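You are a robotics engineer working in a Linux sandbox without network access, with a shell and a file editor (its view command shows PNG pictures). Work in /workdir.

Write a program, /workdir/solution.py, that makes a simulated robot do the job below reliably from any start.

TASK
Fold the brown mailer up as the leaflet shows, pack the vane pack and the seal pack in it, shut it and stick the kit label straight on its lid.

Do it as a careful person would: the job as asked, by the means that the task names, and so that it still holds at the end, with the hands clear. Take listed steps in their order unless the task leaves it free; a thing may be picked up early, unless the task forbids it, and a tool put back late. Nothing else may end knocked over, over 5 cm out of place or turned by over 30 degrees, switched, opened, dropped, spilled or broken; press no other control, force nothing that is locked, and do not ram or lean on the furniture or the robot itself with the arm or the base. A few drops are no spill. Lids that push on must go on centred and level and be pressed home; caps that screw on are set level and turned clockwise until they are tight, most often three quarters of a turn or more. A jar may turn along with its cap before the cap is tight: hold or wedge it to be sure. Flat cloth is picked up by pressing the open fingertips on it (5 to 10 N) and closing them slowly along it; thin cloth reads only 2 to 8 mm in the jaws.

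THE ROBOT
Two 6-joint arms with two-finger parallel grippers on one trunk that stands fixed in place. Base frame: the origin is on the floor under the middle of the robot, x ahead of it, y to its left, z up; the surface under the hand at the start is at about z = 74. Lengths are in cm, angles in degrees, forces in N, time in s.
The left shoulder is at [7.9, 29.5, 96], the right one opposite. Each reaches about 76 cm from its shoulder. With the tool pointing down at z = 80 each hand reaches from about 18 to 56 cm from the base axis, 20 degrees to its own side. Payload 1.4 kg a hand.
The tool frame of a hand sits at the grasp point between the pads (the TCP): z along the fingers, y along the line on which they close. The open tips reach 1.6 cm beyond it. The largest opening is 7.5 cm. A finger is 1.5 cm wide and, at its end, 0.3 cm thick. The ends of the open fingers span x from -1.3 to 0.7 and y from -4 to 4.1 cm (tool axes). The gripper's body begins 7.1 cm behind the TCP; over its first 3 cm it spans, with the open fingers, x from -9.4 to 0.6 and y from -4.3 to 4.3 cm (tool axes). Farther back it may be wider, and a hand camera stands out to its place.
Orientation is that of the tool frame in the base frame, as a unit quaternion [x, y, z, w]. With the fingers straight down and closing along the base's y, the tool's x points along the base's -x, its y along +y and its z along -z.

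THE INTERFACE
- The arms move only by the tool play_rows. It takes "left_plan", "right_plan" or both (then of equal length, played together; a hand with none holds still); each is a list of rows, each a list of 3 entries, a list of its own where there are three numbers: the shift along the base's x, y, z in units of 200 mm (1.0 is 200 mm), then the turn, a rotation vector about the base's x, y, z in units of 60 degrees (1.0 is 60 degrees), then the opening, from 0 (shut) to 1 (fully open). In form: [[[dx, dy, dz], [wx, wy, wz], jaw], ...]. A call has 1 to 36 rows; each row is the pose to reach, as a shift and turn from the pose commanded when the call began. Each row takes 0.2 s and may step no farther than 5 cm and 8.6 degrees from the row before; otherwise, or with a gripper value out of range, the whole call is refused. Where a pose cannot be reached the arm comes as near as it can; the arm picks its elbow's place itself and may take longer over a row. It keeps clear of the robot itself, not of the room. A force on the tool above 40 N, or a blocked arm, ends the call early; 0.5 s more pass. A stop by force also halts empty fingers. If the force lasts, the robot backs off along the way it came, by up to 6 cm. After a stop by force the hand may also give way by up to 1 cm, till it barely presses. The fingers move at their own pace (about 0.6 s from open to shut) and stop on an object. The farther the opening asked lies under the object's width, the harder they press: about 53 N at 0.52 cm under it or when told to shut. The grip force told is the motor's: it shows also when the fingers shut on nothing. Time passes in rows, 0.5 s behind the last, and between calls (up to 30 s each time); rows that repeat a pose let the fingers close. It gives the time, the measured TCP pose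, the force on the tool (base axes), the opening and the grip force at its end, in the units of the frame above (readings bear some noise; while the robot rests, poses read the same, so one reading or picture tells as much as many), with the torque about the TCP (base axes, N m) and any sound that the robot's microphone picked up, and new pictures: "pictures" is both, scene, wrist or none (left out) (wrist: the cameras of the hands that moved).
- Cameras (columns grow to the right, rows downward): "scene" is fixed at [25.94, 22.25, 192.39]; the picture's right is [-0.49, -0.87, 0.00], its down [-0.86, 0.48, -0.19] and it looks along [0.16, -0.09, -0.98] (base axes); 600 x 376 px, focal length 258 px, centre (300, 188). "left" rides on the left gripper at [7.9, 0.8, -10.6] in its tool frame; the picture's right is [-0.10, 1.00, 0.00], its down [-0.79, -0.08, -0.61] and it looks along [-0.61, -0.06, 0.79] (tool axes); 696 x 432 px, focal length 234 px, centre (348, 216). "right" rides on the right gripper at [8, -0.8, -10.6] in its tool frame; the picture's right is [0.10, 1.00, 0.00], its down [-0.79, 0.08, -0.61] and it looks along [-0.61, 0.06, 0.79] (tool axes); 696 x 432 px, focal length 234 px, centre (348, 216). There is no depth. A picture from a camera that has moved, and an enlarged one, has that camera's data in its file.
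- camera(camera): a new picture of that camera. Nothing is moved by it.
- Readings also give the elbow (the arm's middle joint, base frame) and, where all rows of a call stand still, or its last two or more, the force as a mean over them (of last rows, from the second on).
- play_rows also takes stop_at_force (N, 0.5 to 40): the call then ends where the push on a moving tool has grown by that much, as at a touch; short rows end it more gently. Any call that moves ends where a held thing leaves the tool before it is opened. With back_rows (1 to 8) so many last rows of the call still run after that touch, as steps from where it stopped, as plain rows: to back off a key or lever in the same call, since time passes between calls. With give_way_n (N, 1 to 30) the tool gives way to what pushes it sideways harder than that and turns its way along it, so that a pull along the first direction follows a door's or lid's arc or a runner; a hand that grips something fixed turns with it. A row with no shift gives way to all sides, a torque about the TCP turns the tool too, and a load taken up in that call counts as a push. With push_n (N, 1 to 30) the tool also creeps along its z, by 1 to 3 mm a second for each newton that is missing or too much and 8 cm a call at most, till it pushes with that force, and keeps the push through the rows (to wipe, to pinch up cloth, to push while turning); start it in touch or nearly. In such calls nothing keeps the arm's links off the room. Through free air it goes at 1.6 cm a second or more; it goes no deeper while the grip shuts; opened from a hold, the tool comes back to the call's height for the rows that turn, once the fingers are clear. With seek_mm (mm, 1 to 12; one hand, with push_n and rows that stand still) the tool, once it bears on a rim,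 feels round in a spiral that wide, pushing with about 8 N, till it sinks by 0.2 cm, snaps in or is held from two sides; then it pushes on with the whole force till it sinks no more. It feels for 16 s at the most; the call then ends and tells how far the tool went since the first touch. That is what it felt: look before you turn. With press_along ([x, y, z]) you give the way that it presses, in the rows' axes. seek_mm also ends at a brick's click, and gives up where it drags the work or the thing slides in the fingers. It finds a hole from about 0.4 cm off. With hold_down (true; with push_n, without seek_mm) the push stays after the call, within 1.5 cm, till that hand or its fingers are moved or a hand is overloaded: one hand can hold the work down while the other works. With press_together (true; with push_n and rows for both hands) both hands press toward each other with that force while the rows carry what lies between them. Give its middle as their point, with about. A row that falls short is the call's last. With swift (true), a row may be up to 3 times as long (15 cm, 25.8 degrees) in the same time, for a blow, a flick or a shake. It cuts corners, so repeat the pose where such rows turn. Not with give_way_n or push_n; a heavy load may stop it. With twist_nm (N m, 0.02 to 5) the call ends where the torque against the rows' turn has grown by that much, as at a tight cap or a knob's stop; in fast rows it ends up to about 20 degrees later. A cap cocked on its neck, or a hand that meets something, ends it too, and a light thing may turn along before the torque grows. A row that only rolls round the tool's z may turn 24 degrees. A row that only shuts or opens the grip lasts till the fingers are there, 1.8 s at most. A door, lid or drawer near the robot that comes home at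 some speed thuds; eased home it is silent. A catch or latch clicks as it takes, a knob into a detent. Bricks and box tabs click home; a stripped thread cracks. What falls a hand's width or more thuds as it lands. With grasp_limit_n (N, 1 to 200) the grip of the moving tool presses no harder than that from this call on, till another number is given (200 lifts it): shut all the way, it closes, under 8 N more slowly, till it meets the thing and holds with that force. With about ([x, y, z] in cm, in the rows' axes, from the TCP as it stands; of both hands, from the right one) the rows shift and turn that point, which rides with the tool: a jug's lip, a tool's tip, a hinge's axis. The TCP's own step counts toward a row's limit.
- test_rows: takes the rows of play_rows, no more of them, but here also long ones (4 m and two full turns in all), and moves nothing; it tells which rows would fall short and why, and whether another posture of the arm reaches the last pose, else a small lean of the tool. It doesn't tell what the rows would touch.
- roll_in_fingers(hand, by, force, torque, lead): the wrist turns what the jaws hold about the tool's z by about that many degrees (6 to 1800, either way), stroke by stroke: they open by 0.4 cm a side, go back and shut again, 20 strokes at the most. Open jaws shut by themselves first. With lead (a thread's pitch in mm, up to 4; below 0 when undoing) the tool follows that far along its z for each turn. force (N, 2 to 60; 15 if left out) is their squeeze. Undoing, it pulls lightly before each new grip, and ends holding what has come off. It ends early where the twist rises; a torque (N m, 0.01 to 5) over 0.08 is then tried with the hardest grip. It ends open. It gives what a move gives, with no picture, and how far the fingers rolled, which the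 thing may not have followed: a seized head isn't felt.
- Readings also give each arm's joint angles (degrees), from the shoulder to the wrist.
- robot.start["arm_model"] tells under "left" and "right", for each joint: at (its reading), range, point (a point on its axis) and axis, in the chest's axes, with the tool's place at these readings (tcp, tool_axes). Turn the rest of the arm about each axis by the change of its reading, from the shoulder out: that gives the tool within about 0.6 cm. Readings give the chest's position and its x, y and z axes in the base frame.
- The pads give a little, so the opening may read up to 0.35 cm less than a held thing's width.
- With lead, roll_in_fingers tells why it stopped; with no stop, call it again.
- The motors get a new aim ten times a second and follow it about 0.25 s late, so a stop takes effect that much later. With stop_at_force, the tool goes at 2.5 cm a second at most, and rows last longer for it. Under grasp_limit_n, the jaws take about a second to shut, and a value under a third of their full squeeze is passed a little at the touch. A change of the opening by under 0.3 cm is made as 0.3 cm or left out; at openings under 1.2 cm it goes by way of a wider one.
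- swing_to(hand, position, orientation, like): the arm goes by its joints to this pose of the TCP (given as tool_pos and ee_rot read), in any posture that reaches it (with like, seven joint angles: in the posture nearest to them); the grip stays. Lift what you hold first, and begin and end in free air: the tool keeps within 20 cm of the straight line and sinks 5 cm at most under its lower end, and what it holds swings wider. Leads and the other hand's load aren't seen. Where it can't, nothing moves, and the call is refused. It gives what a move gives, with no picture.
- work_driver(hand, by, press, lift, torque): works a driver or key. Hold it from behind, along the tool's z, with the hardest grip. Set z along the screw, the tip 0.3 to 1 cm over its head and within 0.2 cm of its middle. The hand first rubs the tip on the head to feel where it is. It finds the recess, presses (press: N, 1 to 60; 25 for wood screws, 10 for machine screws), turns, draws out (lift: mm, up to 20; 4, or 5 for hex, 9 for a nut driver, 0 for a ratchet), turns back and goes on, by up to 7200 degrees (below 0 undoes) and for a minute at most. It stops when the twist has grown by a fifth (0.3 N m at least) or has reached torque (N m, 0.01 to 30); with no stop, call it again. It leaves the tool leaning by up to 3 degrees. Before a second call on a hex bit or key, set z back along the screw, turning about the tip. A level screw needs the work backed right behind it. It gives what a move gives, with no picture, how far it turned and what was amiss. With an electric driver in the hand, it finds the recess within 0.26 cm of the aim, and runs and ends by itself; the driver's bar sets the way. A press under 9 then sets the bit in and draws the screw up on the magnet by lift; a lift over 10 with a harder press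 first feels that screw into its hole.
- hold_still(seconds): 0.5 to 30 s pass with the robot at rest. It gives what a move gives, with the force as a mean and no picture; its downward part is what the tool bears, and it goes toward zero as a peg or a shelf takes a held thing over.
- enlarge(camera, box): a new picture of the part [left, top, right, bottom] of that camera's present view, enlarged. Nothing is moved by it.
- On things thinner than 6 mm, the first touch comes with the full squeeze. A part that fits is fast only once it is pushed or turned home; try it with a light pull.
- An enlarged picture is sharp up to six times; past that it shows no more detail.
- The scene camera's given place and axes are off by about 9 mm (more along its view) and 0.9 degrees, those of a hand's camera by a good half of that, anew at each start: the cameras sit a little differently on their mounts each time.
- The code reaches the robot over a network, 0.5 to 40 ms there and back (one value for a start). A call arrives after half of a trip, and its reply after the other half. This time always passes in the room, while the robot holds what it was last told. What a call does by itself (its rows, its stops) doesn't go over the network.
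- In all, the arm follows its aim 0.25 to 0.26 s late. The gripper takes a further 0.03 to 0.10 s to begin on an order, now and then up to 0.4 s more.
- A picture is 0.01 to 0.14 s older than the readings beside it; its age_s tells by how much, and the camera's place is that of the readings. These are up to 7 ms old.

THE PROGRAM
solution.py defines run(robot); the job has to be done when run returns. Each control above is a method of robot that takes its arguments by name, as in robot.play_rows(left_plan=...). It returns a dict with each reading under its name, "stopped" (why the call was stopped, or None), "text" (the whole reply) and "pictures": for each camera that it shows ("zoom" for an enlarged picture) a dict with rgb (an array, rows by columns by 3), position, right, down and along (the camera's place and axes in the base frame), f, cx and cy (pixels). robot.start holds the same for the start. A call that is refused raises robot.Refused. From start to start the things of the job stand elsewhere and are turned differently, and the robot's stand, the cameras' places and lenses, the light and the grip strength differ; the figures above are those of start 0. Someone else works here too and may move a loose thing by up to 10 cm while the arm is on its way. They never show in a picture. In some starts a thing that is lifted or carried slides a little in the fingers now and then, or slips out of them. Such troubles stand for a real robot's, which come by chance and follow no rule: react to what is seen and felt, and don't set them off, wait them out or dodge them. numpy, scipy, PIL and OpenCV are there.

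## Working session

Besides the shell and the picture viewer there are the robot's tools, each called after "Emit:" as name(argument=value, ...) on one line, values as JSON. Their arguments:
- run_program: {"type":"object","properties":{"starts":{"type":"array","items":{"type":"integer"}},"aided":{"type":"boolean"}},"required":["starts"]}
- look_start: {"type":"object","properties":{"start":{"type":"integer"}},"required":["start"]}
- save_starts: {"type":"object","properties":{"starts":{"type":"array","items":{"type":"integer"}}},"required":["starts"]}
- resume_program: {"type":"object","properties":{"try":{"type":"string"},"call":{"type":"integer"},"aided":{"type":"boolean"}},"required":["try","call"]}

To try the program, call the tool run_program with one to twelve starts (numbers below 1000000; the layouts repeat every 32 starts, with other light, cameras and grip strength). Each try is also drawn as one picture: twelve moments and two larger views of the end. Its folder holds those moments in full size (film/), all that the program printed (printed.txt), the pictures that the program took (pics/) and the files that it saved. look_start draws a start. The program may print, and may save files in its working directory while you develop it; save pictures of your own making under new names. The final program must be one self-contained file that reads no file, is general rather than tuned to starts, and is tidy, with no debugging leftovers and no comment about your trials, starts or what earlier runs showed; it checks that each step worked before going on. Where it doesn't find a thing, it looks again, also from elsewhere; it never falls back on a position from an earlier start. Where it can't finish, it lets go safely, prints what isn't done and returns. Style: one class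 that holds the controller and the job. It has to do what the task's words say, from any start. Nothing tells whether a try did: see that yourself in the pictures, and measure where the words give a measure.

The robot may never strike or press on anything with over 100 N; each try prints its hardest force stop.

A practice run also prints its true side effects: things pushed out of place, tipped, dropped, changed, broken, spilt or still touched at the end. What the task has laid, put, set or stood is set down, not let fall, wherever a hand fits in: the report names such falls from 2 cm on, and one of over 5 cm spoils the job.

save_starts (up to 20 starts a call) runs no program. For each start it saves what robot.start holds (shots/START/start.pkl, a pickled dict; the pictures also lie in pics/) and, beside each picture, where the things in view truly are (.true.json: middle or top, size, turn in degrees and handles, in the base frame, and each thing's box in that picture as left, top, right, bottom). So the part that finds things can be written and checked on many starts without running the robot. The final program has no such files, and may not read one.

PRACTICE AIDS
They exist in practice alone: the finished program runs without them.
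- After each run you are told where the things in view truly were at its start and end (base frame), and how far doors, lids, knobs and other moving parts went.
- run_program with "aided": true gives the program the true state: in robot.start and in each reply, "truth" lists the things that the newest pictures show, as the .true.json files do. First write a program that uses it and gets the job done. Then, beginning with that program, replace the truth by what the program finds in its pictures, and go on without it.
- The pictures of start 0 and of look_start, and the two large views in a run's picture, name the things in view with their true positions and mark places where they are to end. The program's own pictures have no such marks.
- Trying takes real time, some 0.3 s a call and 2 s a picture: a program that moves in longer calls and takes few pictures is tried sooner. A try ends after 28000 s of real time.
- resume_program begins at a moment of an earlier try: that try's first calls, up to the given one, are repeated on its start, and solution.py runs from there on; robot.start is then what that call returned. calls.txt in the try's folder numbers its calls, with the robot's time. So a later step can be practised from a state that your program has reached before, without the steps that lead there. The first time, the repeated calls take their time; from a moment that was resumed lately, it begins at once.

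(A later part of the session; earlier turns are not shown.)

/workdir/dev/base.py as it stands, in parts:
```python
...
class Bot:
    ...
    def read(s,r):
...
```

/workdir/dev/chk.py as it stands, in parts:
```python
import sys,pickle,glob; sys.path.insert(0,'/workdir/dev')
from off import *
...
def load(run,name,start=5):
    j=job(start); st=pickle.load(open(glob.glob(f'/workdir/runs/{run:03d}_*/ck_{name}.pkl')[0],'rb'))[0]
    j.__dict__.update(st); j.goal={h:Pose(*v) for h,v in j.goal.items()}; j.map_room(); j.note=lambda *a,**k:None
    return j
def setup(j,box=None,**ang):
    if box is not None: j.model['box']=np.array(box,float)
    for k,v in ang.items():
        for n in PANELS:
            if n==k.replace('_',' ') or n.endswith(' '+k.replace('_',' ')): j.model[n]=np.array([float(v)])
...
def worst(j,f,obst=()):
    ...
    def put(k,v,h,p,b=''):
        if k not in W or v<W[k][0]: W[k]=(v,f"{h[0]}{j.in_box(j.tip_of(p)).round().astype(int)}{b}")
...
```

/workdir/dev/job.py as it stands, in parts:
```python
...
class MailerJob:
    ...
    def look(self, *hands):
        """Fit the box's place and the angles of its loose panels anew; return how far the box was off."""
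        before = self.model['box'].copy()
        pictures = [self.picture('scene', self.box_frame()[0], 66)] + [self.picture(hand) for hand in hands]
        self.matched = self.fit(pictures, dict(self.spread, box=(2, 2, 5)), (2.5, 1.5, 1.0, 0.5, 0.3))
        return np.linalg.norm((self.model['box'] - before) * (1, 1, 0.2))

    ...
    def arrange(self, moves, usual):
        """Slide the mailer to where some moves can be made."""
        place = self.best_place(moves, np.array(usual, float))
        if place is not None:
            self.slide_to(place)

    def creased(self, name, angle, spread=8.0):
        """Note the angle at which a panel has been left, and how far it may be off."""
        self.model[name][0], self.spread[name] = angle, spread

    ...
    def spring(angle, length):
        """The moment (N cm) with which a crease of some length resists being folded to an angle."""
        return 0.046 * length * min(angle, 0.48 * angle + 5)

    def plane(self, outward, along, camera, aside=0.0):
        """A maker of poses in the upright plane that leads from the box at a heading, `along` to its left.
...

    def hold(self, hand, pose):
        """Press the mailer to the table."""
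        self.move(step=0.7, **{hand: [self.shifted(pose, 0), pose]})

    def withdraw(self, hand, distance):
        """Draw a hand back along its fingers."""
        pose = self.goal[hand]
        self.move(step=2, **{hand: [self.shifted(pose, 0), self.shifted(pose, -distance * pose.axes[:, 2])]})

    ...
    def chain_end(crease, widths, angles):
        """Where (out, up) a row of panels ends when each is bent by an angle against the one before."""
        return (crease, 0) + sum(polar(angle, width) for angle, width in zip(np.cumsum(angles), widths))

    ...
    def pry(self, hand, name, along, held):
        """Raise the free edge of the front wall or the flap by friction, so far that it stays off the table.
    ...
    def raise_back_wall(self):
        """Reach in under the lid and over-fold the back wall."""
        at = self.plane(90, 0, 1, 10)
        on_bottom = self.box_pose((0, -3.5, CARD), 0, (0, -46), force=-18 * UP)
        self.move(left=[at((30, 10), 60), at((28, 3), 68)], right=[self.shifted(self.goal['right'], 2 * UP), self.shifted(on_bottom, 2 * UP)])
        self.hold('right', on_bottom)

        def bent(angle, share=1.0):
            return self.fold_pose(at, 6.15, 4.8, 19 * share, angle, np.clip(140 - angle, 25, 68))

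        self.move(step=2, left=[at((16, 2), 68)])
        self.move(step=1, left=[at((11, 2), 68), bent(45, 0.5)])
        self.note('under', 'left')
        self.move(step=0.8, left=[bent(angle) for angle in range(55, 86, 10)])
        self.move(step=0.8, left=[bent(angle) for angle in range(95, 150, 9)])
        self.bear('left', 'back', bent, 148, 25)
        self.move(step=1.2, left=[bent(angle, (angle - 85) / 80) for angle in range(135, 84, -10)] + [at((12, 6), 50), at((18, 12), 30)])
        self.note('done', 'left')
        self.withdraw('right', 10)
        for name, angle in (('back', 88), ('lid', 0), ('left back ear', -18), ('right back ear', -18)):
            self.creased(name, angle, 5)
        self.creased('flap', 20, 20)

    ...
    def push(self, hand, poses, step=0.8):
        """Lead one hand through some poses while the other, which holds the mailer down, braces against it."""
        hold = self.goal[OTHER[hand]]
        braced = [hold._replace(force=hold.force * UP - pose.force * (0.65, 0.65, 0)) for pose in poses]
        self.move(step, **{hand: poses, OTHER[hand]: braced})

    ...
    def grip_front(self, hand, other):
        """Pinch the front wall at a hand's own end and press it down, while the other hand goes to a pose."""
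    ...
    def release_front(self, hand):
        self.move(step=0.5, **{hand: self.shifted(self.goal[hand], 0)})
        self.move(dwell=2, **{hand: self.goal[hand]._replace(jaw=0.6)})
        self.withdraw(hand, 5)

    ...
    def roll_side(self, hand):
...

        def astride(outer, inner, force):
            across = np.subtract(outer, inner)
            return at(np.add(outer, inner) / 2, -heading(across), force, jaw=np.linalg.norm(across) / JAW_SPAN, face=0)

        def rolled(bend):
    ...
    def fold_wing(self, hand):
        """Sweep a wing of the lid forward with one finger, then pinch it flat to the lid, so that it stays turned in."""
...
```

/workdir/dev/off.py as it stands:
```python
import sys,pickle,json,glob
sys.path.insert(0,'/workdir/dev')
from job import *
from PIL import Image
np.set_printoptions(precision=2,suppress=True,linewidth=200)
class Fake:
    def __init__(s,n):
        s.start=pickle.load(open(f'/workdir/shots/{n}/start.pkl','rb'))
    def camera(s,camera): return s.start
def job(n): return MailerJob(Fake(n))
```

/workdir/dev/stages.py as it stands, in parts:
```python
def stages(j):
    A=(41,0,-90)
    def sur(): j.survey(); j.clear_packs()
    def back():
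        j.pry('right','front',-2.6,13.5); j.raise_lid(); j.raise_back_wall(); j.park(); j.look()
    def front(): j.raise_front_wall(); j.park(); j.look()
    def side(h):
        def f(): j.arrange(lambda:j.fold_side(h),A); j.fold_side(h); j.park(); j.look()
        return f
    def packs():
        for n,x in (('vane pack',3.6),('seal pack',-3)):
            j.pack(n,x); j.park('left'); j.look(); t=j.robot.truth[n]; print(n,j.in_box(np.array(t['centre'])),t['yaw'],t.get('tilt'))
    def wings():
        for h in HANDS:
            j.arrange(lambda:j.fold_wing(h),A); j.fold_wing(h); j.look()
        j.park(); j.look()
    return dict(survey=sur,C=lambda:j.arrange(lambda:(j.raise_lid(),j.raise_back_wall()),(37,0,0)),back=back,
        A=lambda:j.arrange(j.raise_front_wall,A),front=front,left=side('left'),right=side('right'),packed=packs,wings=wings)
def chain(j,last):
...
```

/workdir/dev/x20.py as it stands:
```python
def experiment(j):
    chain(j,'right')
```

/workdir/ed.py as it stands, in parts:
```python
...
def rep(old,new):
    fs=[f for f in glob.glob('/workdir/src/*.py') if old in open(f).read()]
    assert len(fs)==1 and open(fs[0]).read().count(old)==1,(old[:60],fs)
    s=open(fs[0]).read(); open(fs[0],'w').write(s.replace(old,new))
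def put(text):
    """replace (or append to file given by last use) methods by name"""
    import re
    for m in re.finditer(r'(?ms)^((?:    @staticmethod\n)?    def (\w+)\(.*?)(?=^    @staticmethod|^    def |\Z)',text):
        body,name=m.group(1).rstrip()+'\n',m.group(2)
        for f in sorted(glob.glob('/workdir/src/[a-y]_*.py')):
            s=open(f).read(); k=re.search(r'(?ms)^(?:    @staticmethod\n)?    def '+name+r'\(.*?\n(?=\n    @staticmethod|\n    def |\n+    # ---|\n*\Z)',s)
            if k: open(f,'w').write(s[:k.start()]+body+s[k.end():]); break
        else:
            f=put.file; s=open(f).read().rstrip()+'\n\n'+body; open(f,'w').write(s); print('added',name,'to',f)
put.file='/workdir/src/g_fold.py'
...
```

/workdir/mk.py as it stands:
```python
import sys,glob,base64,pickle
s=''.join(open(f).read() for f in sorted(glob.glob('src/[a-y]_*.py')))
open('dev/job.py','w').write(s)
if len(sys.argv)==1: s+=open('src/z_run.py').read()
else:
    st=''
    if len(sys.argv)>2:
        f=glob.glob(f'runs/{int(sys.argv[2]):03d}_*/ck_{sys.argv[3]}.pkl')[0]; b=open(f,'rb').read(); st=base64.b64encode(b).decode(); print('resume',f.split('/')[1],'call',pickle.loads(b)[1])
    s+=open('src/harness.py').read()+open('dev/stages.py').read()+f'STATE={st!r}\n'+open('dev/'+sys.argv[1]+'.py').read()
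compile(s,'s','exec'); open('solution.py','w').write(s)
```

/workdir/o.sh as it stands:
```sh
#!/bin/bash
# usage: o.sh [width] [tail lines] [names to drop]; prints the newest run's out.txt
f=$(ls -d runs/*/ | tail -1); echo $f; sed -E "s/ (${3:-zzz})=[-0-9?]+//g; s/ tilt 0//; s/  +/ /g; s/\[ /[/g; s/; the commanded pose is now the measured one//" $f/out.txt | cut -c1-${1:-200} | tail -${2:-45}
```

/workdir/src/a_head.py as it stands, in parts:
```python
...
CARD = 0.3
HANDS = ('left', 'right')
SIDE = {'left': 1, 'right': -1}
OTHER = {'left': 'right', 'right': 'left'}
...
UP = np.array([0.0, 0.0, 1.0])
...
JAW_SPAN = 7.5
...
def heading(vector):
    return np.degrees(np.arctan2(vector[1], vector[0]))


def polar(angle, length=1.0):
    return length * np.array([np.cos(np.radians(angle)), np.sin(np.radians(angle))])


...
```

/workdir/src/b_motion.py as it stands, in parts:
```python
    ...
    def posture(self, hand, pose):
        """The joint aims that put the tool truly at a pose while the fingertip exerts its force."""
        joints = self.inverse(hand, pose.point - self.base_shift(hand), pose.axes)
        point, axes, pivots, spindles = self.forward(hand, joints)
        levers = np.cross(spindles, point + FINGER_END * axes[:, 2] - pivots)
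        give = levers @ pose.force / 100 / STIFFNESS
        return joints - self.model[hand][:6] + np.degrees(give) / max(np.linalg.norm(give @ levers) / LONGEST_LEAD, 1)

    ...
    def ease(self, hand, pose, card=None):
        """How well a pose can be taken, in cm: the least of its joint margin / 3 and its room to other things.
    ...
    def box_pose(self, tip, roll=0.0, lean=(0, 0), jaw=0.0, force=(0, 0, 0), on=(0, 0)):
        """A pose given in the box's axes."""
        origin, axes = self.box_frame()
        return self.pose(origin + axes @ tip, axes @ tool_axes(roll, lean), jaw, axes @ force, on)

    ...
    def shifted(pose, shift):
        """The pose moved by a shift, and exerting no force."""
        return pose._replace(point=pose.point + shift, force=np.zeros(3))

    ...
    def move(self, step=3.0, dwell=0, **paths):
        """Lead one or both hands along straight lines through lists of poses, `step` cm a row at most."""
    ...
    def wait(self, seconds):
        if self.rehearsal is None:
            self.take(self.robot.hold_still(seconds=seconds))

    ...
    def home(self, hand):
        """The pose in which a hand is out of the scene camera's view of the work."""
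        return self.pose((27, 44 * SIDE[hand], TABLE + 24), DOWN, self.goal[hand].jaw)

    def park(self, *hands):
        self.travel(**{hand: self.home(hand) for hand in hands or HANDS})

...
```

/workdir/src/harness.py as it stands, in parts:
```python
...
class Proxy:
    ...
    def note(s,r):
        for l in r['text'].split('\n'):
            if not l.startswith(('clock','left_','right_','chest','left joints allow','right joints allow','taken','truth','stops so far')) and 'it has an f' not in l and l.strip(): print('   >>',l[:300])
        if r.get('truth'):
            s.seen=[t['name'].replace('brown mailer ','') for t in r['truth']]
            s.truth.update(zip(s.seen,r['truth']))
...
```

```bash
cd /workdir && cat > src/h_shut.py <<'E'

    # ------------------------------------------------------------------ shutting the lid

    def fold_in(self, hand, name):
        """Sweep a wing or the flap forward with one finger, then pinch it flat to the lid, so that it stays turned in."""
        side = -SIDE[hand]
        if name == 'flap':
            crease, outward, length, axes = (2 * side, 6.2, 18.6), UP, 16.4, (90 + 90 * side, (30 * side, -4))
        else:
            crease, outward, length, axes = (8.7 * side, 6.2, 12), (side, 0, 0), 11, (90 - 90 * side, (60 * side, -4))

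        def swept(angle, share=1.0, radius=4.3, width=5.5):
            along, normal = (polar(way) @ (outward, (0, -1, 0)) for way in (angle, angle - 90))
            tip = crease + radius * along + 0.5 * normal + (0, width / 2, 0)
            force = share * self.spring(angle, length) / radius * -normal * (1, angle < 90 and name != 'flap', 1)
            return self.box_pose(tip, *axes, width / JAW_SPAN, force)

        self.grip_front(OTHER[hand], swept(-25, 0, 8))
        self.push(hand, [swept(-25, 0)] + [swept(angle, name != 'flap') for angle in range(0, 61, 15)], 1)
        self.note('60', hand)
        self.push(hand, [swept(angle) for angle in range(75, 106, 15)], 1)
        self.note('105', hand)
        self.push(hand, [swept(120, width=5), swept(135, width=4.3), swept(150, 0.5, width=3.2)], 1)
        self.note('150', hand)
        self.push(hand, [swept(176, 0, 3.6, 0.6)._replace(jaw=0.0)] * 3)
        self.wait(15 if name == 'flap' else 3)
        self.note('flat', hand)
        self.push(hand, [swept(150, 0, width=3.2), swept(120, 0, width=5), swept(90, 0), swept(60, 0, 6)], 1.5)
        self.release_front(OTHER[hand])
        self.note(name, hand)
        self.creased(name, 97)

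    def shut_lid(self, hand):
        """Take the lid's front crease between the jaws, lead the flap in behind the front wall, and press the lid home."""
        side = -SIDE[hand]
        at = self.plane(-90, 1.5 * side, side, 25)

        def crease(angle):
            return (-6.15, 6.65) + polar(90 - angle, 11.95)

        def wedge(angle, bend=114, press=3):
            back = np.interp(angle, (0, 35), (1.7, 3.4))
            return self.astride(at, crease(angle) + polar(90 - angle - bend, 3.4) + polar(180 - angle - bend, 0.15),
                                crease(angle) + polar(-90 - angle, back) + polar(180 - angle, 0.15), (0, -press))

        def pressed(angle, force):
            back = crease(angle) + polar(-90 - angle, 3.4) + polar(180 - angle, 0.15)
            return self.astride(at, back + polar(-0.5 * (90 - angle), 7), back, (0, -force))

        self.grip_front(OTHER[hand], at((-4.8, 21.5), 0, jaw=0.85, face=0))
        self.push(hand, [at((-4.8, 18), 0, jaw=0.85, face=0)] + [wedge(angle) for angle in range(0, 43, 7)], 1)
        self.note('42', hand)
        self.release_front(OTHER[hand])
        self.note('free', hand)
        self.move(step=0.7, **{hand: [wedge(angle) for angle in range(48, 61, 6)]})
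        self.note('60', hand)
        self.move(step=0.7, **{hand: [wedge(66, 111), wedge(72, 106)]})
        self.note('72', hand)
        self.move(step=0.7, **{hand: [pressed(72, 3), pressed(80, 5), pressed(86, 6)]})
        self.note('86', hand)
        self.move(step=0.7, dwell=3, **{hand: [pressed(90, 10)]})
        self.note('90', hand)
        self.wait(20)
        self.note('90', hand)
        self.withdraw(hand, 8)
        self.note('off', hand)
E
cat > /tmp/e.py <<'E'
import sys; sys.path.insert(0,'/workdir')
from ed import *
rep('''        def astride(outer, inner, force):
            across = np.subtract(outer, inner)
            return at(np.add(outer, inner) / 2, -heading(across), force, jaw=np.linalg.norm(across) / JAW_SPAN, face=0)
''','''        def astride(outer, inner, force):
            return self.astride(at, outer, inner, force)
''')
rep('''    def hold(self, hand, pose):''','''    @staticmethod
    def astride(at, outer, inner, force):
        """The pose in a plane that has the two fingertips at two places."""
        across = np.subtract(outer, inner)
        return at(np.add(outer, inner) / 2, -heading(across), force, jaw=np.linalg.norm(across) / JAW_SPAN, face=0)

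    def hold(self, hand, pose):''')
s=open('/workdir/dev/stages.py').read()
s=s.replace("""    def wings():
        for h in HANDS:
            j.arrange(lambda:j.fold_wing(h),A); j.fold_wing(h); j.look()
        j.park(); j.look()
""","""    def fold(h,n):
        j.arrange(lambda:j.fold_in(h,n),A); j.fold_in(h,n); j.park(); j.look()
    def wings():
        for h in HANDS: fold(h,h+' wing')
    def shut(): j.arrange(lambda:j.shut_lid('right'),A); j.shut_lid('right'); j.park()
""").replace("wings=wings)","flap=lambda:fold('left','flap'),wings=wings,shut=shut)")
open('/workdir/dev/stages.py','w').write(s)
E
python /tmp/e.py; python mk.py x20; cat > /tmp/d.py <<'E'
import sys; sys.path.insert(0,'/workdir/dev')
from chk import *
j=load(87,'right')
for box in ((41,10,-90),(41,0,-90),(37,-5,-90),(37,0,-90)):
  setup(j,box); print(box)
  for h in HANDS:
    print(' flap',h,worst(j,lambda:j.fold_in(h,'flap')))
    print(' wing',h,worst(j,lambda:j.fold_in(h,h+' wing')))
    print(' shut',h,worst(j,lambda:j.shut_lid(h)))
E
python /tmp/d.py
```

```text
(41, 10, -90)
 flap left margin 3.6 l[-2 13 26] | room 8.9 l[-2 13 26]motor | table 7.2 r[ 6 -6  4]cam | gap 6.3 r[ 6 -6  4]g3/motor
 wing left margin 14.6 l[-16  13  12] | room 1.9 l[-16  13  12]motor | table 7.2 r[ 6 -6  4]cam | gap 10.5 l[-6  5 12]f1/fin
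 shut left margin 20.3 l[-1  5 17] | room 5.8 l[-2 -4  8]wrist | table 7.2 r[ 6 -6  4]cam | gap 2.7 r[ 6 -6  4]fin/fin
 flap right margin -11.2 r[ 2 13 26] | room 10.3 r[ 2 13 26]g3 | table 7.2 l[-6 -6  4]cam | gap 9.1 r[ 2  5 16]motor/fin
 wing right margin -14.2 r[ 5  5 12] | room 4.0 r[16 13 12]fin | table 7.2 l[-6 -6  4]cam | gap 13.3 r[ 6  5 12]fin/g1
 shut right margin -11.2 r[ 2  5 22] | room 5.8 r[ 1 -4  8]wrist | table 7.2 l[-6 -6  4]cam | gap 2.9 r[ 1 -3 10]fin/fin
(41, 0, -90)
 flap left margin -12.4 l[-2 13 26] | room 9.9 l[-2 11 22]motor | table 7.2 r[ 6 -6  4]cam | gap 6.7 r[ 6 -6  4]g1/fin
 wing left margin 4.8 l[-5  5 12] | room 1.0 l[-16  13  12]motor | table 7.2 r[ 6 -6  4]cam | gap 10.1 l[-6  5 12]f1/fin
 shut left margin 18.8 l[-2  5 17] | room 5.8 l[-2 -4  8]wrist | table 7.2 r[ 6 -6  4]cam | gap 2.6 r[ 6 -6  4]fin/fin
 flap right margin -11.2 r[ 2 13 26] | room 11.9 l[-9 -6  8]g3 | table 7.2 l[-6 -6  4]cam | gap 8.0 l[-6 -6  4]motor/f3
 wing right margin 5.2 r[ 5  5 12] | room 0.9 r[16 13 12]fin | table 7.2 l[-6 -6  4]cam | gap 13.8 r[ 6  5 12]fin/g1
 shut right margin -0.4 r[ 1  5 17] | room 5.8 r[ 2 -4  8]wrist | table 7.2 l[-6 -6  4]cam | gap 2.6 l[-6 -6  4]motor/fin
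(37, -5, -90)
 flap left margin -12.4 l[-2 13 26] | room 7.9 r[ 6 -6  4]f3 | table 7.2 r[ 6 -6  4]cam | gap 6.7 r[ 6 -6  4]g1/fin
 wing left margin -9.5 l[-5  5 12] | room 5.5 l[-16  13  12]motor | table 7.2 r[ 6 -6  4]cam | gap 10.2 l[-6  5 12]f1/fin
 shut left margin 24.2 l[-2  5 17] | room 2.9 l[-2 -4  8]wrist | table 7.2 r[ 6 -6  4]cam | gap 2.6 r[ 6 -6  4]fin/fin
 flap right margin -4.2 r[ 2 13 26] | room 7.9 l[-6 -6  4]g3 | table 7.2 l[-6 -6  4]cam | gap 7.5 l[-6 -6  4]motor/f3
 wing right margin 17.4 r[ 5  6 12] | room 1.1 r[16 13 12]fin | table 7.2 l[-6 -6  4]cam | gap 14.3 r[ 6  5 12]fin/g1
 shut right margin 15.0 r[ 1  5 17] | room 2.9 r[ 2 -4  8]wrist | table 7.2 l[-6 -6  4]cam | gap 1.9 l[-6 -6  4]motor/fin
(37, 0, -90)
 flap left margin 13.4 l[-2 13 26] | room 7.9 r[ 6 -6  4]f3 | table 7.2 r[ 6 -6  4]cam | gap 6.7 l[-2  5 16]fin/motor
 wing left margin 2.8 l[-5  5 12] | room 5.0 l[-16  13  12]motor | table 7.2 r[ 6 -6  4]cam | gap 10.4 l[-6  5 12]f1/fin
 shut left margin 26.8 l[-2  5 17] | room 2.9 l[-2 -4  8]wrist | table 7.2 r[ 6 -6  4]cam | gap 2.6 r[ 6 -6  4]fin/fin
 flap right margin -11.2 r[ 2 13 26] | room 7.9 l[-6 -6  4]g3 | table 7.2 l[-6 -6  4]cam | gap 7.8 l[-6 -6  4]motor/f3
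 wing right margin 3.4 r[ 5  5 12] | room 1.1 r[16 13 12]fin | table 7.2 l[-6 -6  4]cam | gap 14.1 r[ 6  5 12]fin/g1
 shut right margin 13.4 r[ 1  5 17] | room 2.9 r[ 2 -4  8]wrist | table 7.2 l[-6 -6  4]cam | gap 2.4 l[-6 -6  4]motor/fin
```

```bash
cd /workdir && cat > /tmp/e.py <<'E'
import sys; sys.path.insert(0,'/workdir')
from ed import *
rep("(2 * side, 6.2, 18.6), UP, 16.4, (90 + 90 * side, (30 * side, -4))","(3 * side, 6.2, 18.6), UP, 16.4, (90 + 90 * side, (40 * side, -4))")
rep("self.grip_front(OTHER[hand], swept(-25, 0, 8))\n        self.push(hand, [swept(-25, 0)] +","self.grip_front(OTHER[hand], swept(-40, 0, 6.5) if name == 'flap' else swept(-25, 0, 8))\n        self.push(hand, [swept(-25, 0)] +")
rep("at = self.plane(-90, 1.5 * side, side, 25)","at = self.plane(-90, 2.5 * side, side, 30)")
rep("for angle in range(0, 43, 7)], 1)","for angle in range(0, 29, 7)], 1)")
rep("for angle in range(48, 61, 6)]})","for angle in range(36, 61, 6)]})")
s=open('/workdir/dev/stages.py').read()
s=s.replace("shut_lid('right')","shut_lid('left')")
open('/workdir/dev/stages.py','w').write(s)
E
python /tmp/e.py; python mk.py x20; sed -i "/wing/d" /tmp/d.py; python /tmp/d.py
```

```text
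(41, 10, -90)
 flap left margin 17.3 l[-3 14 23] | room 6.6 l[-3 14 23]motor | table 7.2 r[ 6 -6  4]cam | gap 7.6 r[ 6 -6  4]g1/fin
 shut left margin 19.1 l[-3 -4  8] | room 5.8 l[-3 -4  8]wrist | table 7.2 r[ 6 -6  4]cam | gap 4.3 r[ 6 -6  4]fin/motor
 flap right margin -11.2 r[ 3 14 23] | room 9.9 r[ 3 14 23]g3 | table 7.2 l[-6 -6  4]cam | gap 11.0 l[-6 -6  4]fin/f1
 shut right margin -11.2 r[ 2  5 22] | room 5.8 r[ 3 -4  8]wrist | table 7.2 l[-6 -6  4]cam | gap 5.1 r[ 3 -5  9]fin/fin
(41, 0, -90)
 flap left margin 14.0 l[-3 14 23] | room 7.1 l[-3 14 23]motor | table 7.2 r[ 6 -6  4]cam | gap 7.6 r[ 6 -6  4]g1/fin
 shut left margin 24.8 l[-2  5 17] | room 5.8 l[-2 -4  8]wrist | table 7.2 r[ 6 -6  4]cam | gap 4.7 r[ 6 -6  4]g3/fin
 flap right margin -11.2 r[ 3 14 23] | room 8.4 r[ 3 14 23]motor | table 7.2 l[-6 -6  4]cam | gap 9.8 l[-6 -6  4]motor/f2
 shut right margin 9.3 r[ 2  5 17] | room 5.8 r[ 3 -4  8]wrist | table 7.2 l[-6 -6  4]cam | gap 5.0 r[ 2 -5  9]fin/fin
(37, -5, -90)
 flap left margin 27.8 l[-3 14 23] | room 7.9 r[ 6 -6  4]f3 | table 7.2 r[ 6 -6  4]cam | gap 7.6 r[ 6 -6  4]g1/fin
 shut left margin 31.3 l[-2  5 17] | room 2.7 l[-2 -4  8]wrist | table 7.2 r[ 6 -6  4]cam | gap 4.7 r[ 6 -6  4]g3/fin
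 flap right margin 15.9 r[ 3 14 23] | room 7.9 l[-6 -6  4]g3 | table 7.2 l[-6 -6  4]cam | gap 9.4 l[-6 -6  4]motor/f3
 shut right margin 18.9 r[ 2  5 17] | room 2.7 r[ 3 -4  8]wrist | table 7.2 l[-6 -6  4]cam | gap 4.9 r[ 3 -5  9]fin/fin
(37, 0, -90)
 flap left margin 31.9 l[-3 14 23] | room 7.9 r[ 6 -6  4]f3 | table 7.2 r[ 6 -6  4]cam | gap 7.6 r[ 6 -6  4]g1/fin
 shut left margin 28.6 l[-2 -4  8] | room 2.7 l[-2 -4  8]wrist | table 7.2 r[ 6 -6  4]cam | gap 4.7 r[ 6 -6  4]g3/fin
 flap right margin 16.8 r[ 3 14 23] | room 7.9 l[-6 -6  4]g3 | table 7.2 l[-6 -6  4]cam | gap 9.6 l[-6 -6  4]motor/f2
 shut right margin 19.3 r[ 2  5 17] | room 2.7 r[ 3 -4  8]wrist | table 7.2 l[-6 -6  4]cam | gap 5.0 r[ 2 -5  9]fin/fin
```

```bash
cd /workdir && cat > /tmp/e.py <<'E'
import sys; sys.path.insert(0,'/workdir')
from ed import *
rep("        self.note('free', hand)\n","        self.withdraw(OTHER[hand], 6)\n        self.note('free', hand)\n")
E
python /tmp/e.py; echo "def experiment(j):
    chain(j,'shut')" > dev/x20.py; python mk.py x20 87 right
```

```text
resume 087_start5 call 353
```

Emit:
resume_program(try="087_start5", call=353, aided=true)

```text
start 5: the program ran to its end; ended at 1070 s after 232 calls; force stops 0; side effects: none; picture: runs/088_start5/film.png
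truly, at the start (base frame, cm): brown mailer middle [38.9, -1.4, 74.1], turned -93.0 degrees; vane pack middle [37.3, 35.7, 74.9], turned -81.0 degrees; brown mailer inside top [39.3, -1.4, 74.3], turned -93.0 degrees; seal pack middle [53.7, 22.4, 74.8], turned 74.0 degrees; kit label middle [55.7, -31.2, 81.5], turned -119.0 degrees; brown mailer right front ear middle [29.1, -13.2, 74.1], turned to -0.0 degrees (shut 90.0, open 0.0); brown mailer right outer wall middle [38.3, -14.4, 74.1], turned to 0.0 degrees (shut 90.0, open 0.0); brown mailer right wall top middle [38.2, -18.0, 74.1], turned to 0.0 degrees (shut 90.0, open 0.0); brown mailer front wall middle [29.6, -0.9, 74.1], turned to 0.0 degrees (shut 90.0, open 0.0); brown mailer right inner wall middle [38.0, -21.5, 74.1], turned to 0.0 degrees (shut 90.0, open 0.0); brown mailer right back ear middle [47.6, -14.0, 74.1], turned to 0.0 degrees (shut 90.0, open 0.0); brown mailer back wall middle [48.3, -1.8, 74.1], turned to -0.0 degrees (shut 90.0, open 0.0); brown mailer left front ear middle [30.2, 11.3, 74.1], turned to -0.0 degrees (shut 90.0, open 0.0); brown mailer left outer wall middle [39.5, 11.7, 74.1], turned to 0.0 degrees (shut 90.0, open 0.0); brown mailer right lid wing middle [57.1, -13.3, 74.1], turned to 0.0 degrees (shut 90.0, open 0.0); brown mailer lid middle [57.5, -2.2, 74.1], turned to -0.0 degrees (shut 90.0, open 0.0)
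truly, at the end (base frame, cm): brown mailer middle [47.5, -6.1, 74.1], turned -76.0 degrees; vane pack middle [46.6, -9.4, 75.2], turned -168.0 degrees; seal pack middle [44.5, -0.7, 75.1], turned 13.0 degrees; kit label middle [55.7, -31.2, 81.5], turned -119.0 degrees; brown mailer right lid wing middle [52.6, -16.3, 85.5], turned to -0.8 degrees (shut 90.0, open 0.0); label feeder middle [58.6, -32.8, 77.7], turned -119.0 degrees; brown mailer right wall top middle [49.8, -15.3, 80.6], turned to 93.5 degrees (shut 90.0, open 0.0); brown mailer tuck flap middle [43.8, -7.0, 91.5], turned to 26.7 degrees (shut 90.0, open 0.0); brown mailer right outer wall middle [49.9, -15.7, 77.4], turned to 89.6 degrees (shut 90.0, open 0.0); brown mailer right inner wall middle [49.7, -15.0, 77.4], turned to 85.8 degrees (shut 90.0, open 0.0)
truly, parts that move: brown mailer right front ear turns from 90 (shut) to 0 (open) degrees: -0 at the start, -28.6 to 172 on the way, 89.6 at the end; brown mailer right outer wall turns from 90 (shut) to 0 (open) degrees: 0 at the start, 0 to 89.9 on the way, 89.6 at the end; brown mailer right wall top turns from 90 (shut) to 0 (open) degrees: 0 at the start, 0 to 97.8 on the way, 93.5 at the end; brown mailer front wall turns from 90 (shut) to 0 (open) degrees: 0 at the start, 0 to 91.5 on the way, 90.5 at the end; brown mailer right inner wall turns from 90 (shut) to 0 (open) degrees: 0 at the start, 0 to 109.4 on the way, 85.8 at the end; brown mailer right back ear turns from 90 (shut) to 0 (open) degrees: 0 at the start, -20.5 to 157.2 on the way, 89.6 at the end; brown mailer back wall turns from 90 (shut) to 0 (open) degrees: -0 at the start, -0 to 91.2 on the way, 90.9 at the end; brown mailer left front ear turns from 90 (shut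) to 0 (open) degrees: -0 at the start, -28.6 to 172 on the way, 89.6 at the end
```

```bash
cd /workdir; ./o.sh 170 120 "front|back"
```

```text
runs/088_start5/
vane pack [3.53 -0.71 1.2 ] -179.0 0
 >> heard: thud
 >> stopped in row 1 (left hand): the held thing left the tool
seal pack [-5.34 -0.58 1.1 ] 0.0 0
755 #427 == packed lid=-2 flap=23 rw=-1? box [41.3, 10.6] -89.0
model [41.07 10.57 -89.06] {'flap': 28, 'lid': -3}
CHECKPOINT packed call 428 clock 756.0
770 #434 60 lid=5 flap=37 rw=-1 box [41.2, 10.6] -89.0 l [-2.96 6.08 21.71] want [-3. 5.48 21.18] F [-0.14 3.5 2.2 ] w 5.5
772 #436 105 lid=34 flap=15 rw=-1 box [41.2, 10.6] -89.0 l [-3.87 2.38 16.24] want [-3. 4.67 17.97] F [-1.21 -0.88 7.8 ] w 5.52
773 #438 150 lid=22 flap=21 rw=-1 box [41.2, 10.6] -89.0 l [-3.15 4.62 15.26] want [-3. 5.22 15.13] F [-0.72 -7.09 0.2 ] w 3.17
790 #441 flat lid=20 flap=23 rw=-1 box [41.2, 10.6] -89.0 l [-3.01 5.67 15.22] want [-3. 5.75 15.04] F [-0.53 -1.69 -0.5 ] w 0.0
796 #446 flap lid=17 flap=24 rw=-1 box [41.3, 10.6] -89.0 l [-3.12 4.09 21.78] want [-3. 4. 22.03] F [0.2 0.2 -0.4] w 5.5
801 #450 == flap lid=16 flap=24 rw=-1? box [41.3, 10.6] -89.0
model [41.05 10.62 -89. ] {'flap': 97, 'lid': -3}
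CHECKPOINT flap call 451 clock 802.4
816 #457 60 lid=16? flap=24? lw=12 rw=-1? box [41.4, 10.8] -89.0 tilt 1 l [-11.13 5.55 12.07] want [-11.28 5.48 12. ] F [-4.83 3.89 0.2 ] w 5.48
818 #459 105 lid=30 flap=24? lw=18 rw=-1? box [41.4, 10.8] -89.0 tilt 1 l [-7.83 5.58 12.8 ] want [-8.07 4.67 12. ] F [-5.53 4.1 -0.4 ] w 5.48
820 #461 150 lid=27 flap=24? lw=22 rw=-1? box [41.3, 10.8] -89.0 l [-5.38 5.75 12.39] want [-5.23 5.22 12. ] F [-2.08 1.14 1.3 ] w 3.15
824 #464 flat lid=21 flap=24? lw=11 rw=-1? box [41.3, 10.8] -89.0 l [-5.4 6. 12.09] want [-5.14 5.75 12. ] F [0.67 -1.51 1.8 ] w 0.0
830 #469 left wing lid=21? flap=24? lw=14 rw=-1 box [40.6, 10.9] -85.0 l [-12.14 4.38 12.51] want [-12.13 4. 12. ] F [1.1 0.18 1.9 ] w 5.54
place [37. -6. -96.] 2.8364865565807804
993 #542 60 lid=28? flap=32 lw=3? box [47.0, -6.5] -68.0 r [10.63 4.48 11.96] want [11.28 5.48 12. ] F [-2.81 -5.26 2.9 ] w 5.46
995 #544 105 lid=28 flap=32 lw=3? box [47.0, -6.5] -68.0 r [6.91 4.05 12.51] want [8.07 4.67 12. ] F [3.35 6.4 -3.7 ] w 5.46
996 #546 150 lid=28 flap=32 lw=3? box [47.0, -6.5] -68.0 r [4.86 4.81 12.18] want [5.23 5.22 12. ] F [0.6 -0.07 0. ] w 3.17
1001 #549 flat lid=28 flap=32 lw=3? box [47.0, -6.5] -68.0 r [5.18 5.63 12.07] want [5.14 5.75 12. ] F [-2. -1.91 0.9 ] w 0.0
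1007 #554 right wing lid=28? flap=32 lw=3 box [47.0, -6.5] -68.0 r [12.13 3.85 12.05] want [12.13 4. 12. ] F [-0.52 -1.53 1.2 ] w 5.59
1013 #558 == wings lid=28? flap=32 lw=3? box [47.0, -6.5] -68.0
model [38.02 -6.87 -92.18] {'flap': 96, 'lid': -21, 'lw': 97, 'rw': 97}
CHECKPOINT wings call 559 clock 1014.1
1028 #565 42 lid=55 flap=2 lw=-1 box [47.6, -6.5] -72.0 l [-1.79 1.17 14.95] want [-2.5 0.22 14.59] F [3.86 3.75 3.8 ] w 3.76
1033 #570 free lid=55 flap=2 lw=-1 rw=-5 box [47.6, -6.5] -72.0 l [-1.8 1.15 14.92] want [-2.5 0.22 14.59] F [0.99 2.84 2.9 ] w 3.76
1036 #572 60 lid=65 flap=45 lw=-8 rw=-5? box [47.0, -6.1] -74.0 l [-2.61 -3.07 9.78] want [-2.5 -2.94 10.16] F [2.06 0.98 1.5 ] w 4.07
1037 #574 72 lid=68 flap=52 lw=-10 rw=-5? box [47.1, -6.1] -74.0 l [-2.73 -4.05 7.75] want [-2.5 -3.71 8.19] F [0.15 1.31 2.8 ] w 4.4
1040 #576 86 lid=36 flap=27 lw=-1 rw=-5? box [47.5, -6.1] -76.0 l [-4.42 -7.31 5.24] want [-2.5 -5.87 7.27] F [-2.26 -1.09 0.2 ] w 7.02
1041 #578 90 lid=36 flap=27 lw=-1 rw=-5? box [47.5, -6.1] -76.0 l [-5.45 -8.11 3.61] want [-2.5 -5.9 6.8] F [0.32 -0.49 0.3 ] w 7.02
1062 #580 90 lid=36 flap=27 lw=-1 rw=-5? box [47.5, -6.1] -76.0 l [-5.46 -8.1 3.59] want [-2.5 -5.9 6.8] F [0.22 -0.39 0.6 ] w 7.02
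1063 #582 off lid=36 flap=27 lw=-1 rw=-5? box [47.5, -6.1] -76.0 l [-6.55 -5.97 13.48] want [-6.5 -5.9 13.73] F [0.78 0.63 -2.2 ] w 7.02
1069 #584 == shut lid=36? flap=27 lw=-1? box [47.5, -6.1] -76.0
model [38.02 -6.87 -92.18] {'flap': 96, 'lid': -21, 'lw': 97, 'rw': 97}
CHECKPOINT shut call 585 clock 1070.3
real 366 cpu 28
```

```bash
cd /workdir && cat > /tmp/e.py <<'E'
import sys; sys.path.insert(0,'/workdir')
from ed import *
put.file='/workdir/src/h_shut.py'
put('''    def crease_flap(self, hand, bend=135, seconds=15, lean=30, aside=35):
        """Pinch the flap from above and turn it far forward, so that it stays bent."""
        at = self.plane(90, 3 * SIDE[hand], SIDE[hand], aside)

        def bent(angle, back, jaw=0.0, radius=3.0):
            return at((6.15, 6.65) + polar(90 - back, 11.95) + polar(90 - back + angle, radius), back - angle, jaw=jaw, face=0)

        self.grip_front(OTHER[hand], bent(20, 0, 0.8, 7.5))
        self.push(hand, [bent(20, 0, 0.8)] + [bent(20, 0)] * 5, 1.5)
        self.note('pinched', hand)
        self.push(hand, [bent(20 + share * (bend - 20), share * lean) for share in np.linspace(0.1, 1, 10)], 1.2)
        self.wait(seconds)
        self.note('bent', hand)
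        rest = 0.55 * bend
        self.push(hand, [bent(bend + share * (rest - bend), lean - share * (lean + 5)) for share in np.linspace(0.2, 1, 5)], 1.2)
        self.push(hand, [bent(rest, 0, 0.5)] * 3 + [bent(rest, 0, 0.5, 8)], 2)
        self.note('let go', hand)
        self.release_front(OTHER[hand])
        self.creased('flap', rest)

    def raise_lid(self):
        """Pry the flap up, pinch it and draw the lid up, taut, so that it is the back wall that bends."""
        self.pry('left', 'flap', 0, 15)
        at = self.plane(90, 0, 1, 10)
        on_bottom = self.box_pose((0, 3, CARD), 0, (0, -40), force=-18 * UP)
        self.move(right=self.shifted(on_bottom, 2 * UP))
        self.hold('right', on_bottom)

        def drawn(angle, pull=10, jaw=0.0, beyond=0.0):
            end = self.chain_end(6.15, (6.5, 14.7 + beyond), (angle, 0.2 * angle))
            force = polar(1.15 * angle, pull) + polar(1.15 * angle + 90, self.spring(angle, 19) / 21 * (pull > 0))
            return at(end, min(90 - 1.2 * angle, 60), force, jaw=jaw, face=0)

        self.move(step=1.5, left=[at(place, 60, jaw=0.45, face=0) for place in ((33, 2.5), (31, 2.1), (27.4, 2))])
        self.move(dwell=4, left=self.goal['left']._replace(jaw=0.0))
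        self.note('pinched', 'left')
        self.move(step=1.5, left=[drawn(angle) for angle in range(10, 71, 10)])
        self.wait(6)
        self.note('70', 'left', 'right')
        self.move(step=1.5, left=[drawn(60, 6), drawn(50, 3), drawn(40, 0)])
        self.move(dwell=2, left=drawn(40, 0, 0.6))
        self.move(left=drawn(40, 0, 0.6, 6))
        self.note('let go', 'left')
''')
rep("self.creased('flap', 20, 20)","self.creased('flap', 12)")
E
python /tmp/e.py; python mk.py x20; cat > /tmp/d.py <<'E'
import sys; sys.path.insert(0,'/workdir/dev')
from chk import *
j=load(87,'right')
for box in ((41,10,-90),(41,0,-90),(37,-5,-90)):
  setup(j,box); print(box)
  for h in HANDS:
   for lean,aside in ((30,35),(40,35),(30,20),(30,50)):
    print(' flap',h,lean,aside,worst(j,lambda:j.crease_flap(h,135,15,lean,aside)))
E
python /tmp/d.py
```

```text
added crease_flap to /workdir/src/h_shut.py
(41, 10, -90)
 flap left 30 35 margin -44.9 l[-3  9 16] | room -0.3 l[-3  5 18]fa1 | table 5.6 l[-3  9 16]fa1 | gap 5.5 l[-3  9 16]fin/fin
 flap left 40 35 margin -28.5 l[-3 11 16] | room 1.3 l[-3  6 19]fa1 | table 7.2 r[ 6 -6  4]cam | gap 5.8 l[-3 11 16]fin/fin
 flap left 30 20 margin -44.3 l[-3  9 16] | room -0.7 l[-3  5 18]fa1 | table 5.1 l[-3  9 16]fa1 | gap 2.1 l[-3  9 16]fin/fin
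 flap left 30 50 margin -41.1 l[-3  9 16] | room 1.4 l[-3  4 19]fa1 | table 6.2 l[-3  9 16]fa1 | gap 6.2 r[ 6 -6  4]g1/fin
 flap right 30 35 margin -5.5 r[ 3  9 16] | room 1.9 r[ 3  5 18]fa1 | table 5.6 r[ 3  9 16]fa1 | gap 4.7 r[ 3  5 18]fin/fin
 flap right 40 35 margin 7.8 r[ 3 11 16] | room 3.0 r[ 3  4 19]fa1 | table 7.2 l[-6 -6  4]cam | gap 5.2 r[ 3  6 19]fin/fin
 flap right 30 20 margin -3.9 r[ 3  9 16] | room 1.3 r[ 3  5 18]fa1 | table 4.8 r[ 3  9 16]fa1 | gap 1.6 r[ 3  5 18]fin/fin
 flap right 30 50 margin -4.5 r[ 3  9 16] | room 3.1 r[ 3  4 19]fa1 | table 6.6 r[ 3  9 16]fa1 | gap 7.1 l[-6 -6  4]fin/f3
(41, 0, -90)
 flap left 30 35 margin -32.1 l[-3  9 16] | room 0.8 l[-3  5 18]fa1 | table 5.6 l[-3  9 16]fa1 | gap 4.8 l[-3  8 17]fin/fin
 flap left 40 35 margin -17.3 l[-3 11 16] | room 2.2 l[-3  4 19]fa1 | table 7.2 r[ 6 -6  4]cam | gap 5.0 l[-3 11 16]fin/fin
 flap left 30 20 margin -30.8 l[-3  9 16] | room 0.4 l[-3  5 18]fa1 | table 5.0 l[-3  9 16]fa1 | gap 1.3 l[-3  8 17]fin/fin
 flap left 30 50 margin -30.2 l[-3  9 16] | room 2.2 l[-3  4 19]fa1 | table 6.5 l[-3  9 16]fa1 | gap 6.2 r[ 6 -6  4]g1/fin
 flap right 30 35 margin -19.0 r[ 3  9 16] | room 0.8 r[ 3  5 18]fa1 | table 5.6 r[ 3  9 16]fa1 | gap 5.4 l[-6 -6  4]fin/f3
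 flap right 40 35 margin -4.7 r[ 3 11 16] | room 2.2 r[ 3  4 19]fa1 | table 7.2 l[-6 -6  4]cam | gap 5.4 l[-6 -6  4]fin/f3
 flap right 30 20 margin -18.0 r[ 3  9 16] | room 0.4 r[ 3  5 18]fa1 | table 5.0 r[ 3  9 16]fa1 | gap 2.7 r[ 3  6 18]fin/fin
 flap right 30 50 margin -16.8 r[ 3  9 16] | room 2.2 r[ 3  4 19]fa1 | table 6.5 r[ 3  9 16]fa1 | gap 7.1 l[-6 -6  4]fin/f3
(37, -5, -90)
 flap left 30 35 margin -31.1 l[-3  9 16] | room -1.7 l[-3  5 18]fa1 | table 5.6 l[-3  9 16]fa1 | gap 4.5 l[-3  8 17]fin/fin
 flap left 40 35 margin -16.5 l[-3 11 16] | room -0.0 l[-3  6 19]fa1 | table 7.2 r[ 6 -6  4]cam | gap 4.6 l[-3  9 17]fin/fin
 flap left 30 20 margin -29.5 l[-3  9 16] | room -2.1 l[-3  5 18]fa1 | table 4.8 l[-3  9 16]fa1 | gap 1.0 l[-3  8 17]fin/fin
 flap left 30 50 margin -30.3 l[-3  9 16] | room -0.4 l[-3  5 18]fa1 | table 6.6 l[-3  9 16]fa1 | gap 6.2 r[ 6 -6  4]g1/fin
 flap right 30 35 margin -33.1 r[ 3  9 16] | room -2.6 r[ 3  5 18]fa1 | table 5.6 r[ 3  9 16]fa1 | gap 5.4 l[-6 -6  4]fin/f3
 flap right 40 35 margin -17.6 r[ 3 11 16] | room -1.0 r[ 3  8 18]fa1 | table 7.2 l[-6 -6  4]cam | gap 5.4 l[-6 -6  4]fin/f3
 flap right 30 20 margin -31.8 r[ 3  9 16] | room -2.7 r[ 3  6 18]fa1 | table 5.0 r[ 3  9 16]fa1 | gap 3.0 r[ 3  7 18]motor/fin
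 flap right 30 50 margin -30.4 r[ 3  9 16] | room -1.6 r[ 3  5 18]fa1 | table 6.4 r[ 3  9 16]fa1 | gap 7.1 l[-6 -6  4]fin/f3
```

```bash
cd /workdir && cat > /tmp/d.py <<'E'
import sys; sys.path.insert(0,'/workdir/dev')
from chk import *
j=load(87,'right')
def path(hand,aside,cam,lean,bend):
    s=SIDE[hand]
    at=j.plane(90,5.7*s,s*cam,aside*cam)
    def bent(angle, back, jaw=0.0, radius=3.0):
        return at((6.15, 6.65) + polar(90 - back, 11.95) + polar(90 - back + angle, radius), back - angle, jaw=jaw, face=0)
    return [bent(20 + share * (bend - 20), share * lean) for share in np.linspace(0, 1, 8)]
for h in HANDS:
  for cam in (1,-1):
    for aside in (55,65,75,85):
      for lean in (0,25):
        r=[]
        for x in (35,38,41,44):
          for y in (-10,-5,0,5,10):
            setup(j,(x,y,-90)); P=path(h,aside,cam,lean,130); J=np.array([j.posture(h,p) for p in P])
            r.append((round(min(j.ease(h,p) for p in P),1),x,y,int(np.abs(np.diff(J,axis=0)).max())))
        print(h,cam,aside,lean,sorted(r)[::-1][:3])
E
python /tmp/d.py | sed 's/np.float64//g'
```

```text
left 1 55 0 [((-12.9), 44, -10, 24), ((-14.5), 41, -10, 25), ((-15.5), 44, -5, 27)]
left 1 55 25 [((-5.1), 44, -10, 17), ((-6.7), 41, -10, 18), ((-7.1), 44, -5, 19)]
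left 1 65 0 [((-11.1), 44, -10, 20), ((-12.7), 41, -10, 21), ((-13.6), 44, -5, 23)]
left 1 65 25 [((-3.8), 44, -10, 15), ((-5.5), 41, -10, 15), ((-5.7), 44, -5, 16)]
left 1 75 0 [((-8.2), 44, -10, 15), ((-9.8), 41, -10, 16), ((-10.6), 44, -5, 17)]
left 1 75 25 [((-1.9), 44, -10, 11), ((-3.5), 44, -5, 13), ((-3.5), 41, -10, 11)]
left 1 85 0 [((-3.5), 44, -10, 13), ((-5.1), 41, -10, 13), ((-5.4), 44, -5, 12)]
left 1 85 25 [((1.0), 44, -10, 10), ((-0.4), 44, -5, 9), ((-0.7), 41, -10, 10)]
left -1 55 0 [((-10.9), 44, -10, 20), ((-12.6), 41, -10, 20), ((-13.1), 44, -5, 21)]
left -1 55 25 [((-2.3), 44, -10, 14), ((-3.8), 44, -5, 16), ((-4.0), 41, -10, 14)]
left -1 65 0 [((-7.8), 44, -10, 15), ((-9.4), 41, -10, 15), ((-10.0), 44, -5, 17)]
left -1 65 25 [((-1.4), 44, -5, 13), ((-2.3), 44, -10, 11), ((-2.6), 44, 0, 15)]
left -1 75 0 [((-5.1), 44, -10, 10), ((-5.6), 41, -10, 10), ((-5.9), 44, -5, 12)]
left -1 75 25 [((0.1), 44, 0, 11), ((-1.6), 41, 0, 11), ((-1.7), 44, 5, 16)]
left -1 85 0 [((-5.3), 44, 0, 9), ((-5.7), 41, 0, 10), ((-6.2), 38, 0, 10)]
left -1 85 25 [((1.1), 44, 5, 13), ((-0.7), 41, 5, 13), ((-2.5), 38, 5, 13)]
right 1 55 0 [((-8.7), 44, 10, 23), ((-10.3), 41, 10, 24), ((-11.1), 44, 5, 25)]
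right 1 55 25 [((-1.0), 44, 10, 17), ((-2.6), 41, 10, 17), ((-2.8), 44, 5, 18)]
right 1 65 0 [((-6.9), 44, 10, 19), ((-8.5), 41, 10, 20), ((-9.2), 44, 5, 21)]
right 1 65 25 [((0.3), 44, 10, 14), ((-1.3), 41, 10, 15), ((-1.4), 44, 5, 16)]
right 1 75 0 [((-4.0), 44, 10, 15), ((-5.6), 41, 10, 15), ((-6.3), 44, 5, 17)]
right 1 75 25 [((2.3), 44, 10, 11), ((0.7), 44, 5, 12), ((0.7), 41, 10, 11)]
right 1 85 0 [((-1.1), 44, 5, 12), ((-1.6), 44, 10, 13), ((-1.7), 41, 10, 13)]
right 1 85 25 [((5.2), 44, 10, 10), ((3.9), 44, 5, 9), ((3.5), 41, 10, 10)]
right -1 55 0 [((-6.6), 44, 10, 19), ((-8.3), 41, 10, 19), ((-8.7), 44, 5, 21)]
right -1 55 25 [((0.5), 44, 5, 15), ((-0.6), 44, 10, 14), ((-0.6), 44, 0, 17)]
right -1 65 0 [((-3.5), 44, 10, 16), ((-5.2), 41, 10, 15), ((-5.7), 44, 5, 18)]
right -1 65 25 [((1.7), 44, 0, 15), ((0.5), 44, 5, 13), ((0.5), 44, -5, 17)]
right -1 75 0 [((-2.3), 44, 5, 13), ((-3.3), 41, 5, 12), ((-4.3), 44, 0, 17)]
right -1 75 25 [((2.9), 44, -5, 15), ((1.8), 44, 0, 11), ((1.4), 41, 0, 11)]
right -1 85 0 [((-4.3), 44, -5, 18), ((-5.2), 44, 0, 9), ((-5.6), 41, 0, 10)]
right -1 85 25 [((0.9), 44, -5, 12), ((0.9), 41, -5, 12), ((0.9), 38, -5, 12)]
```

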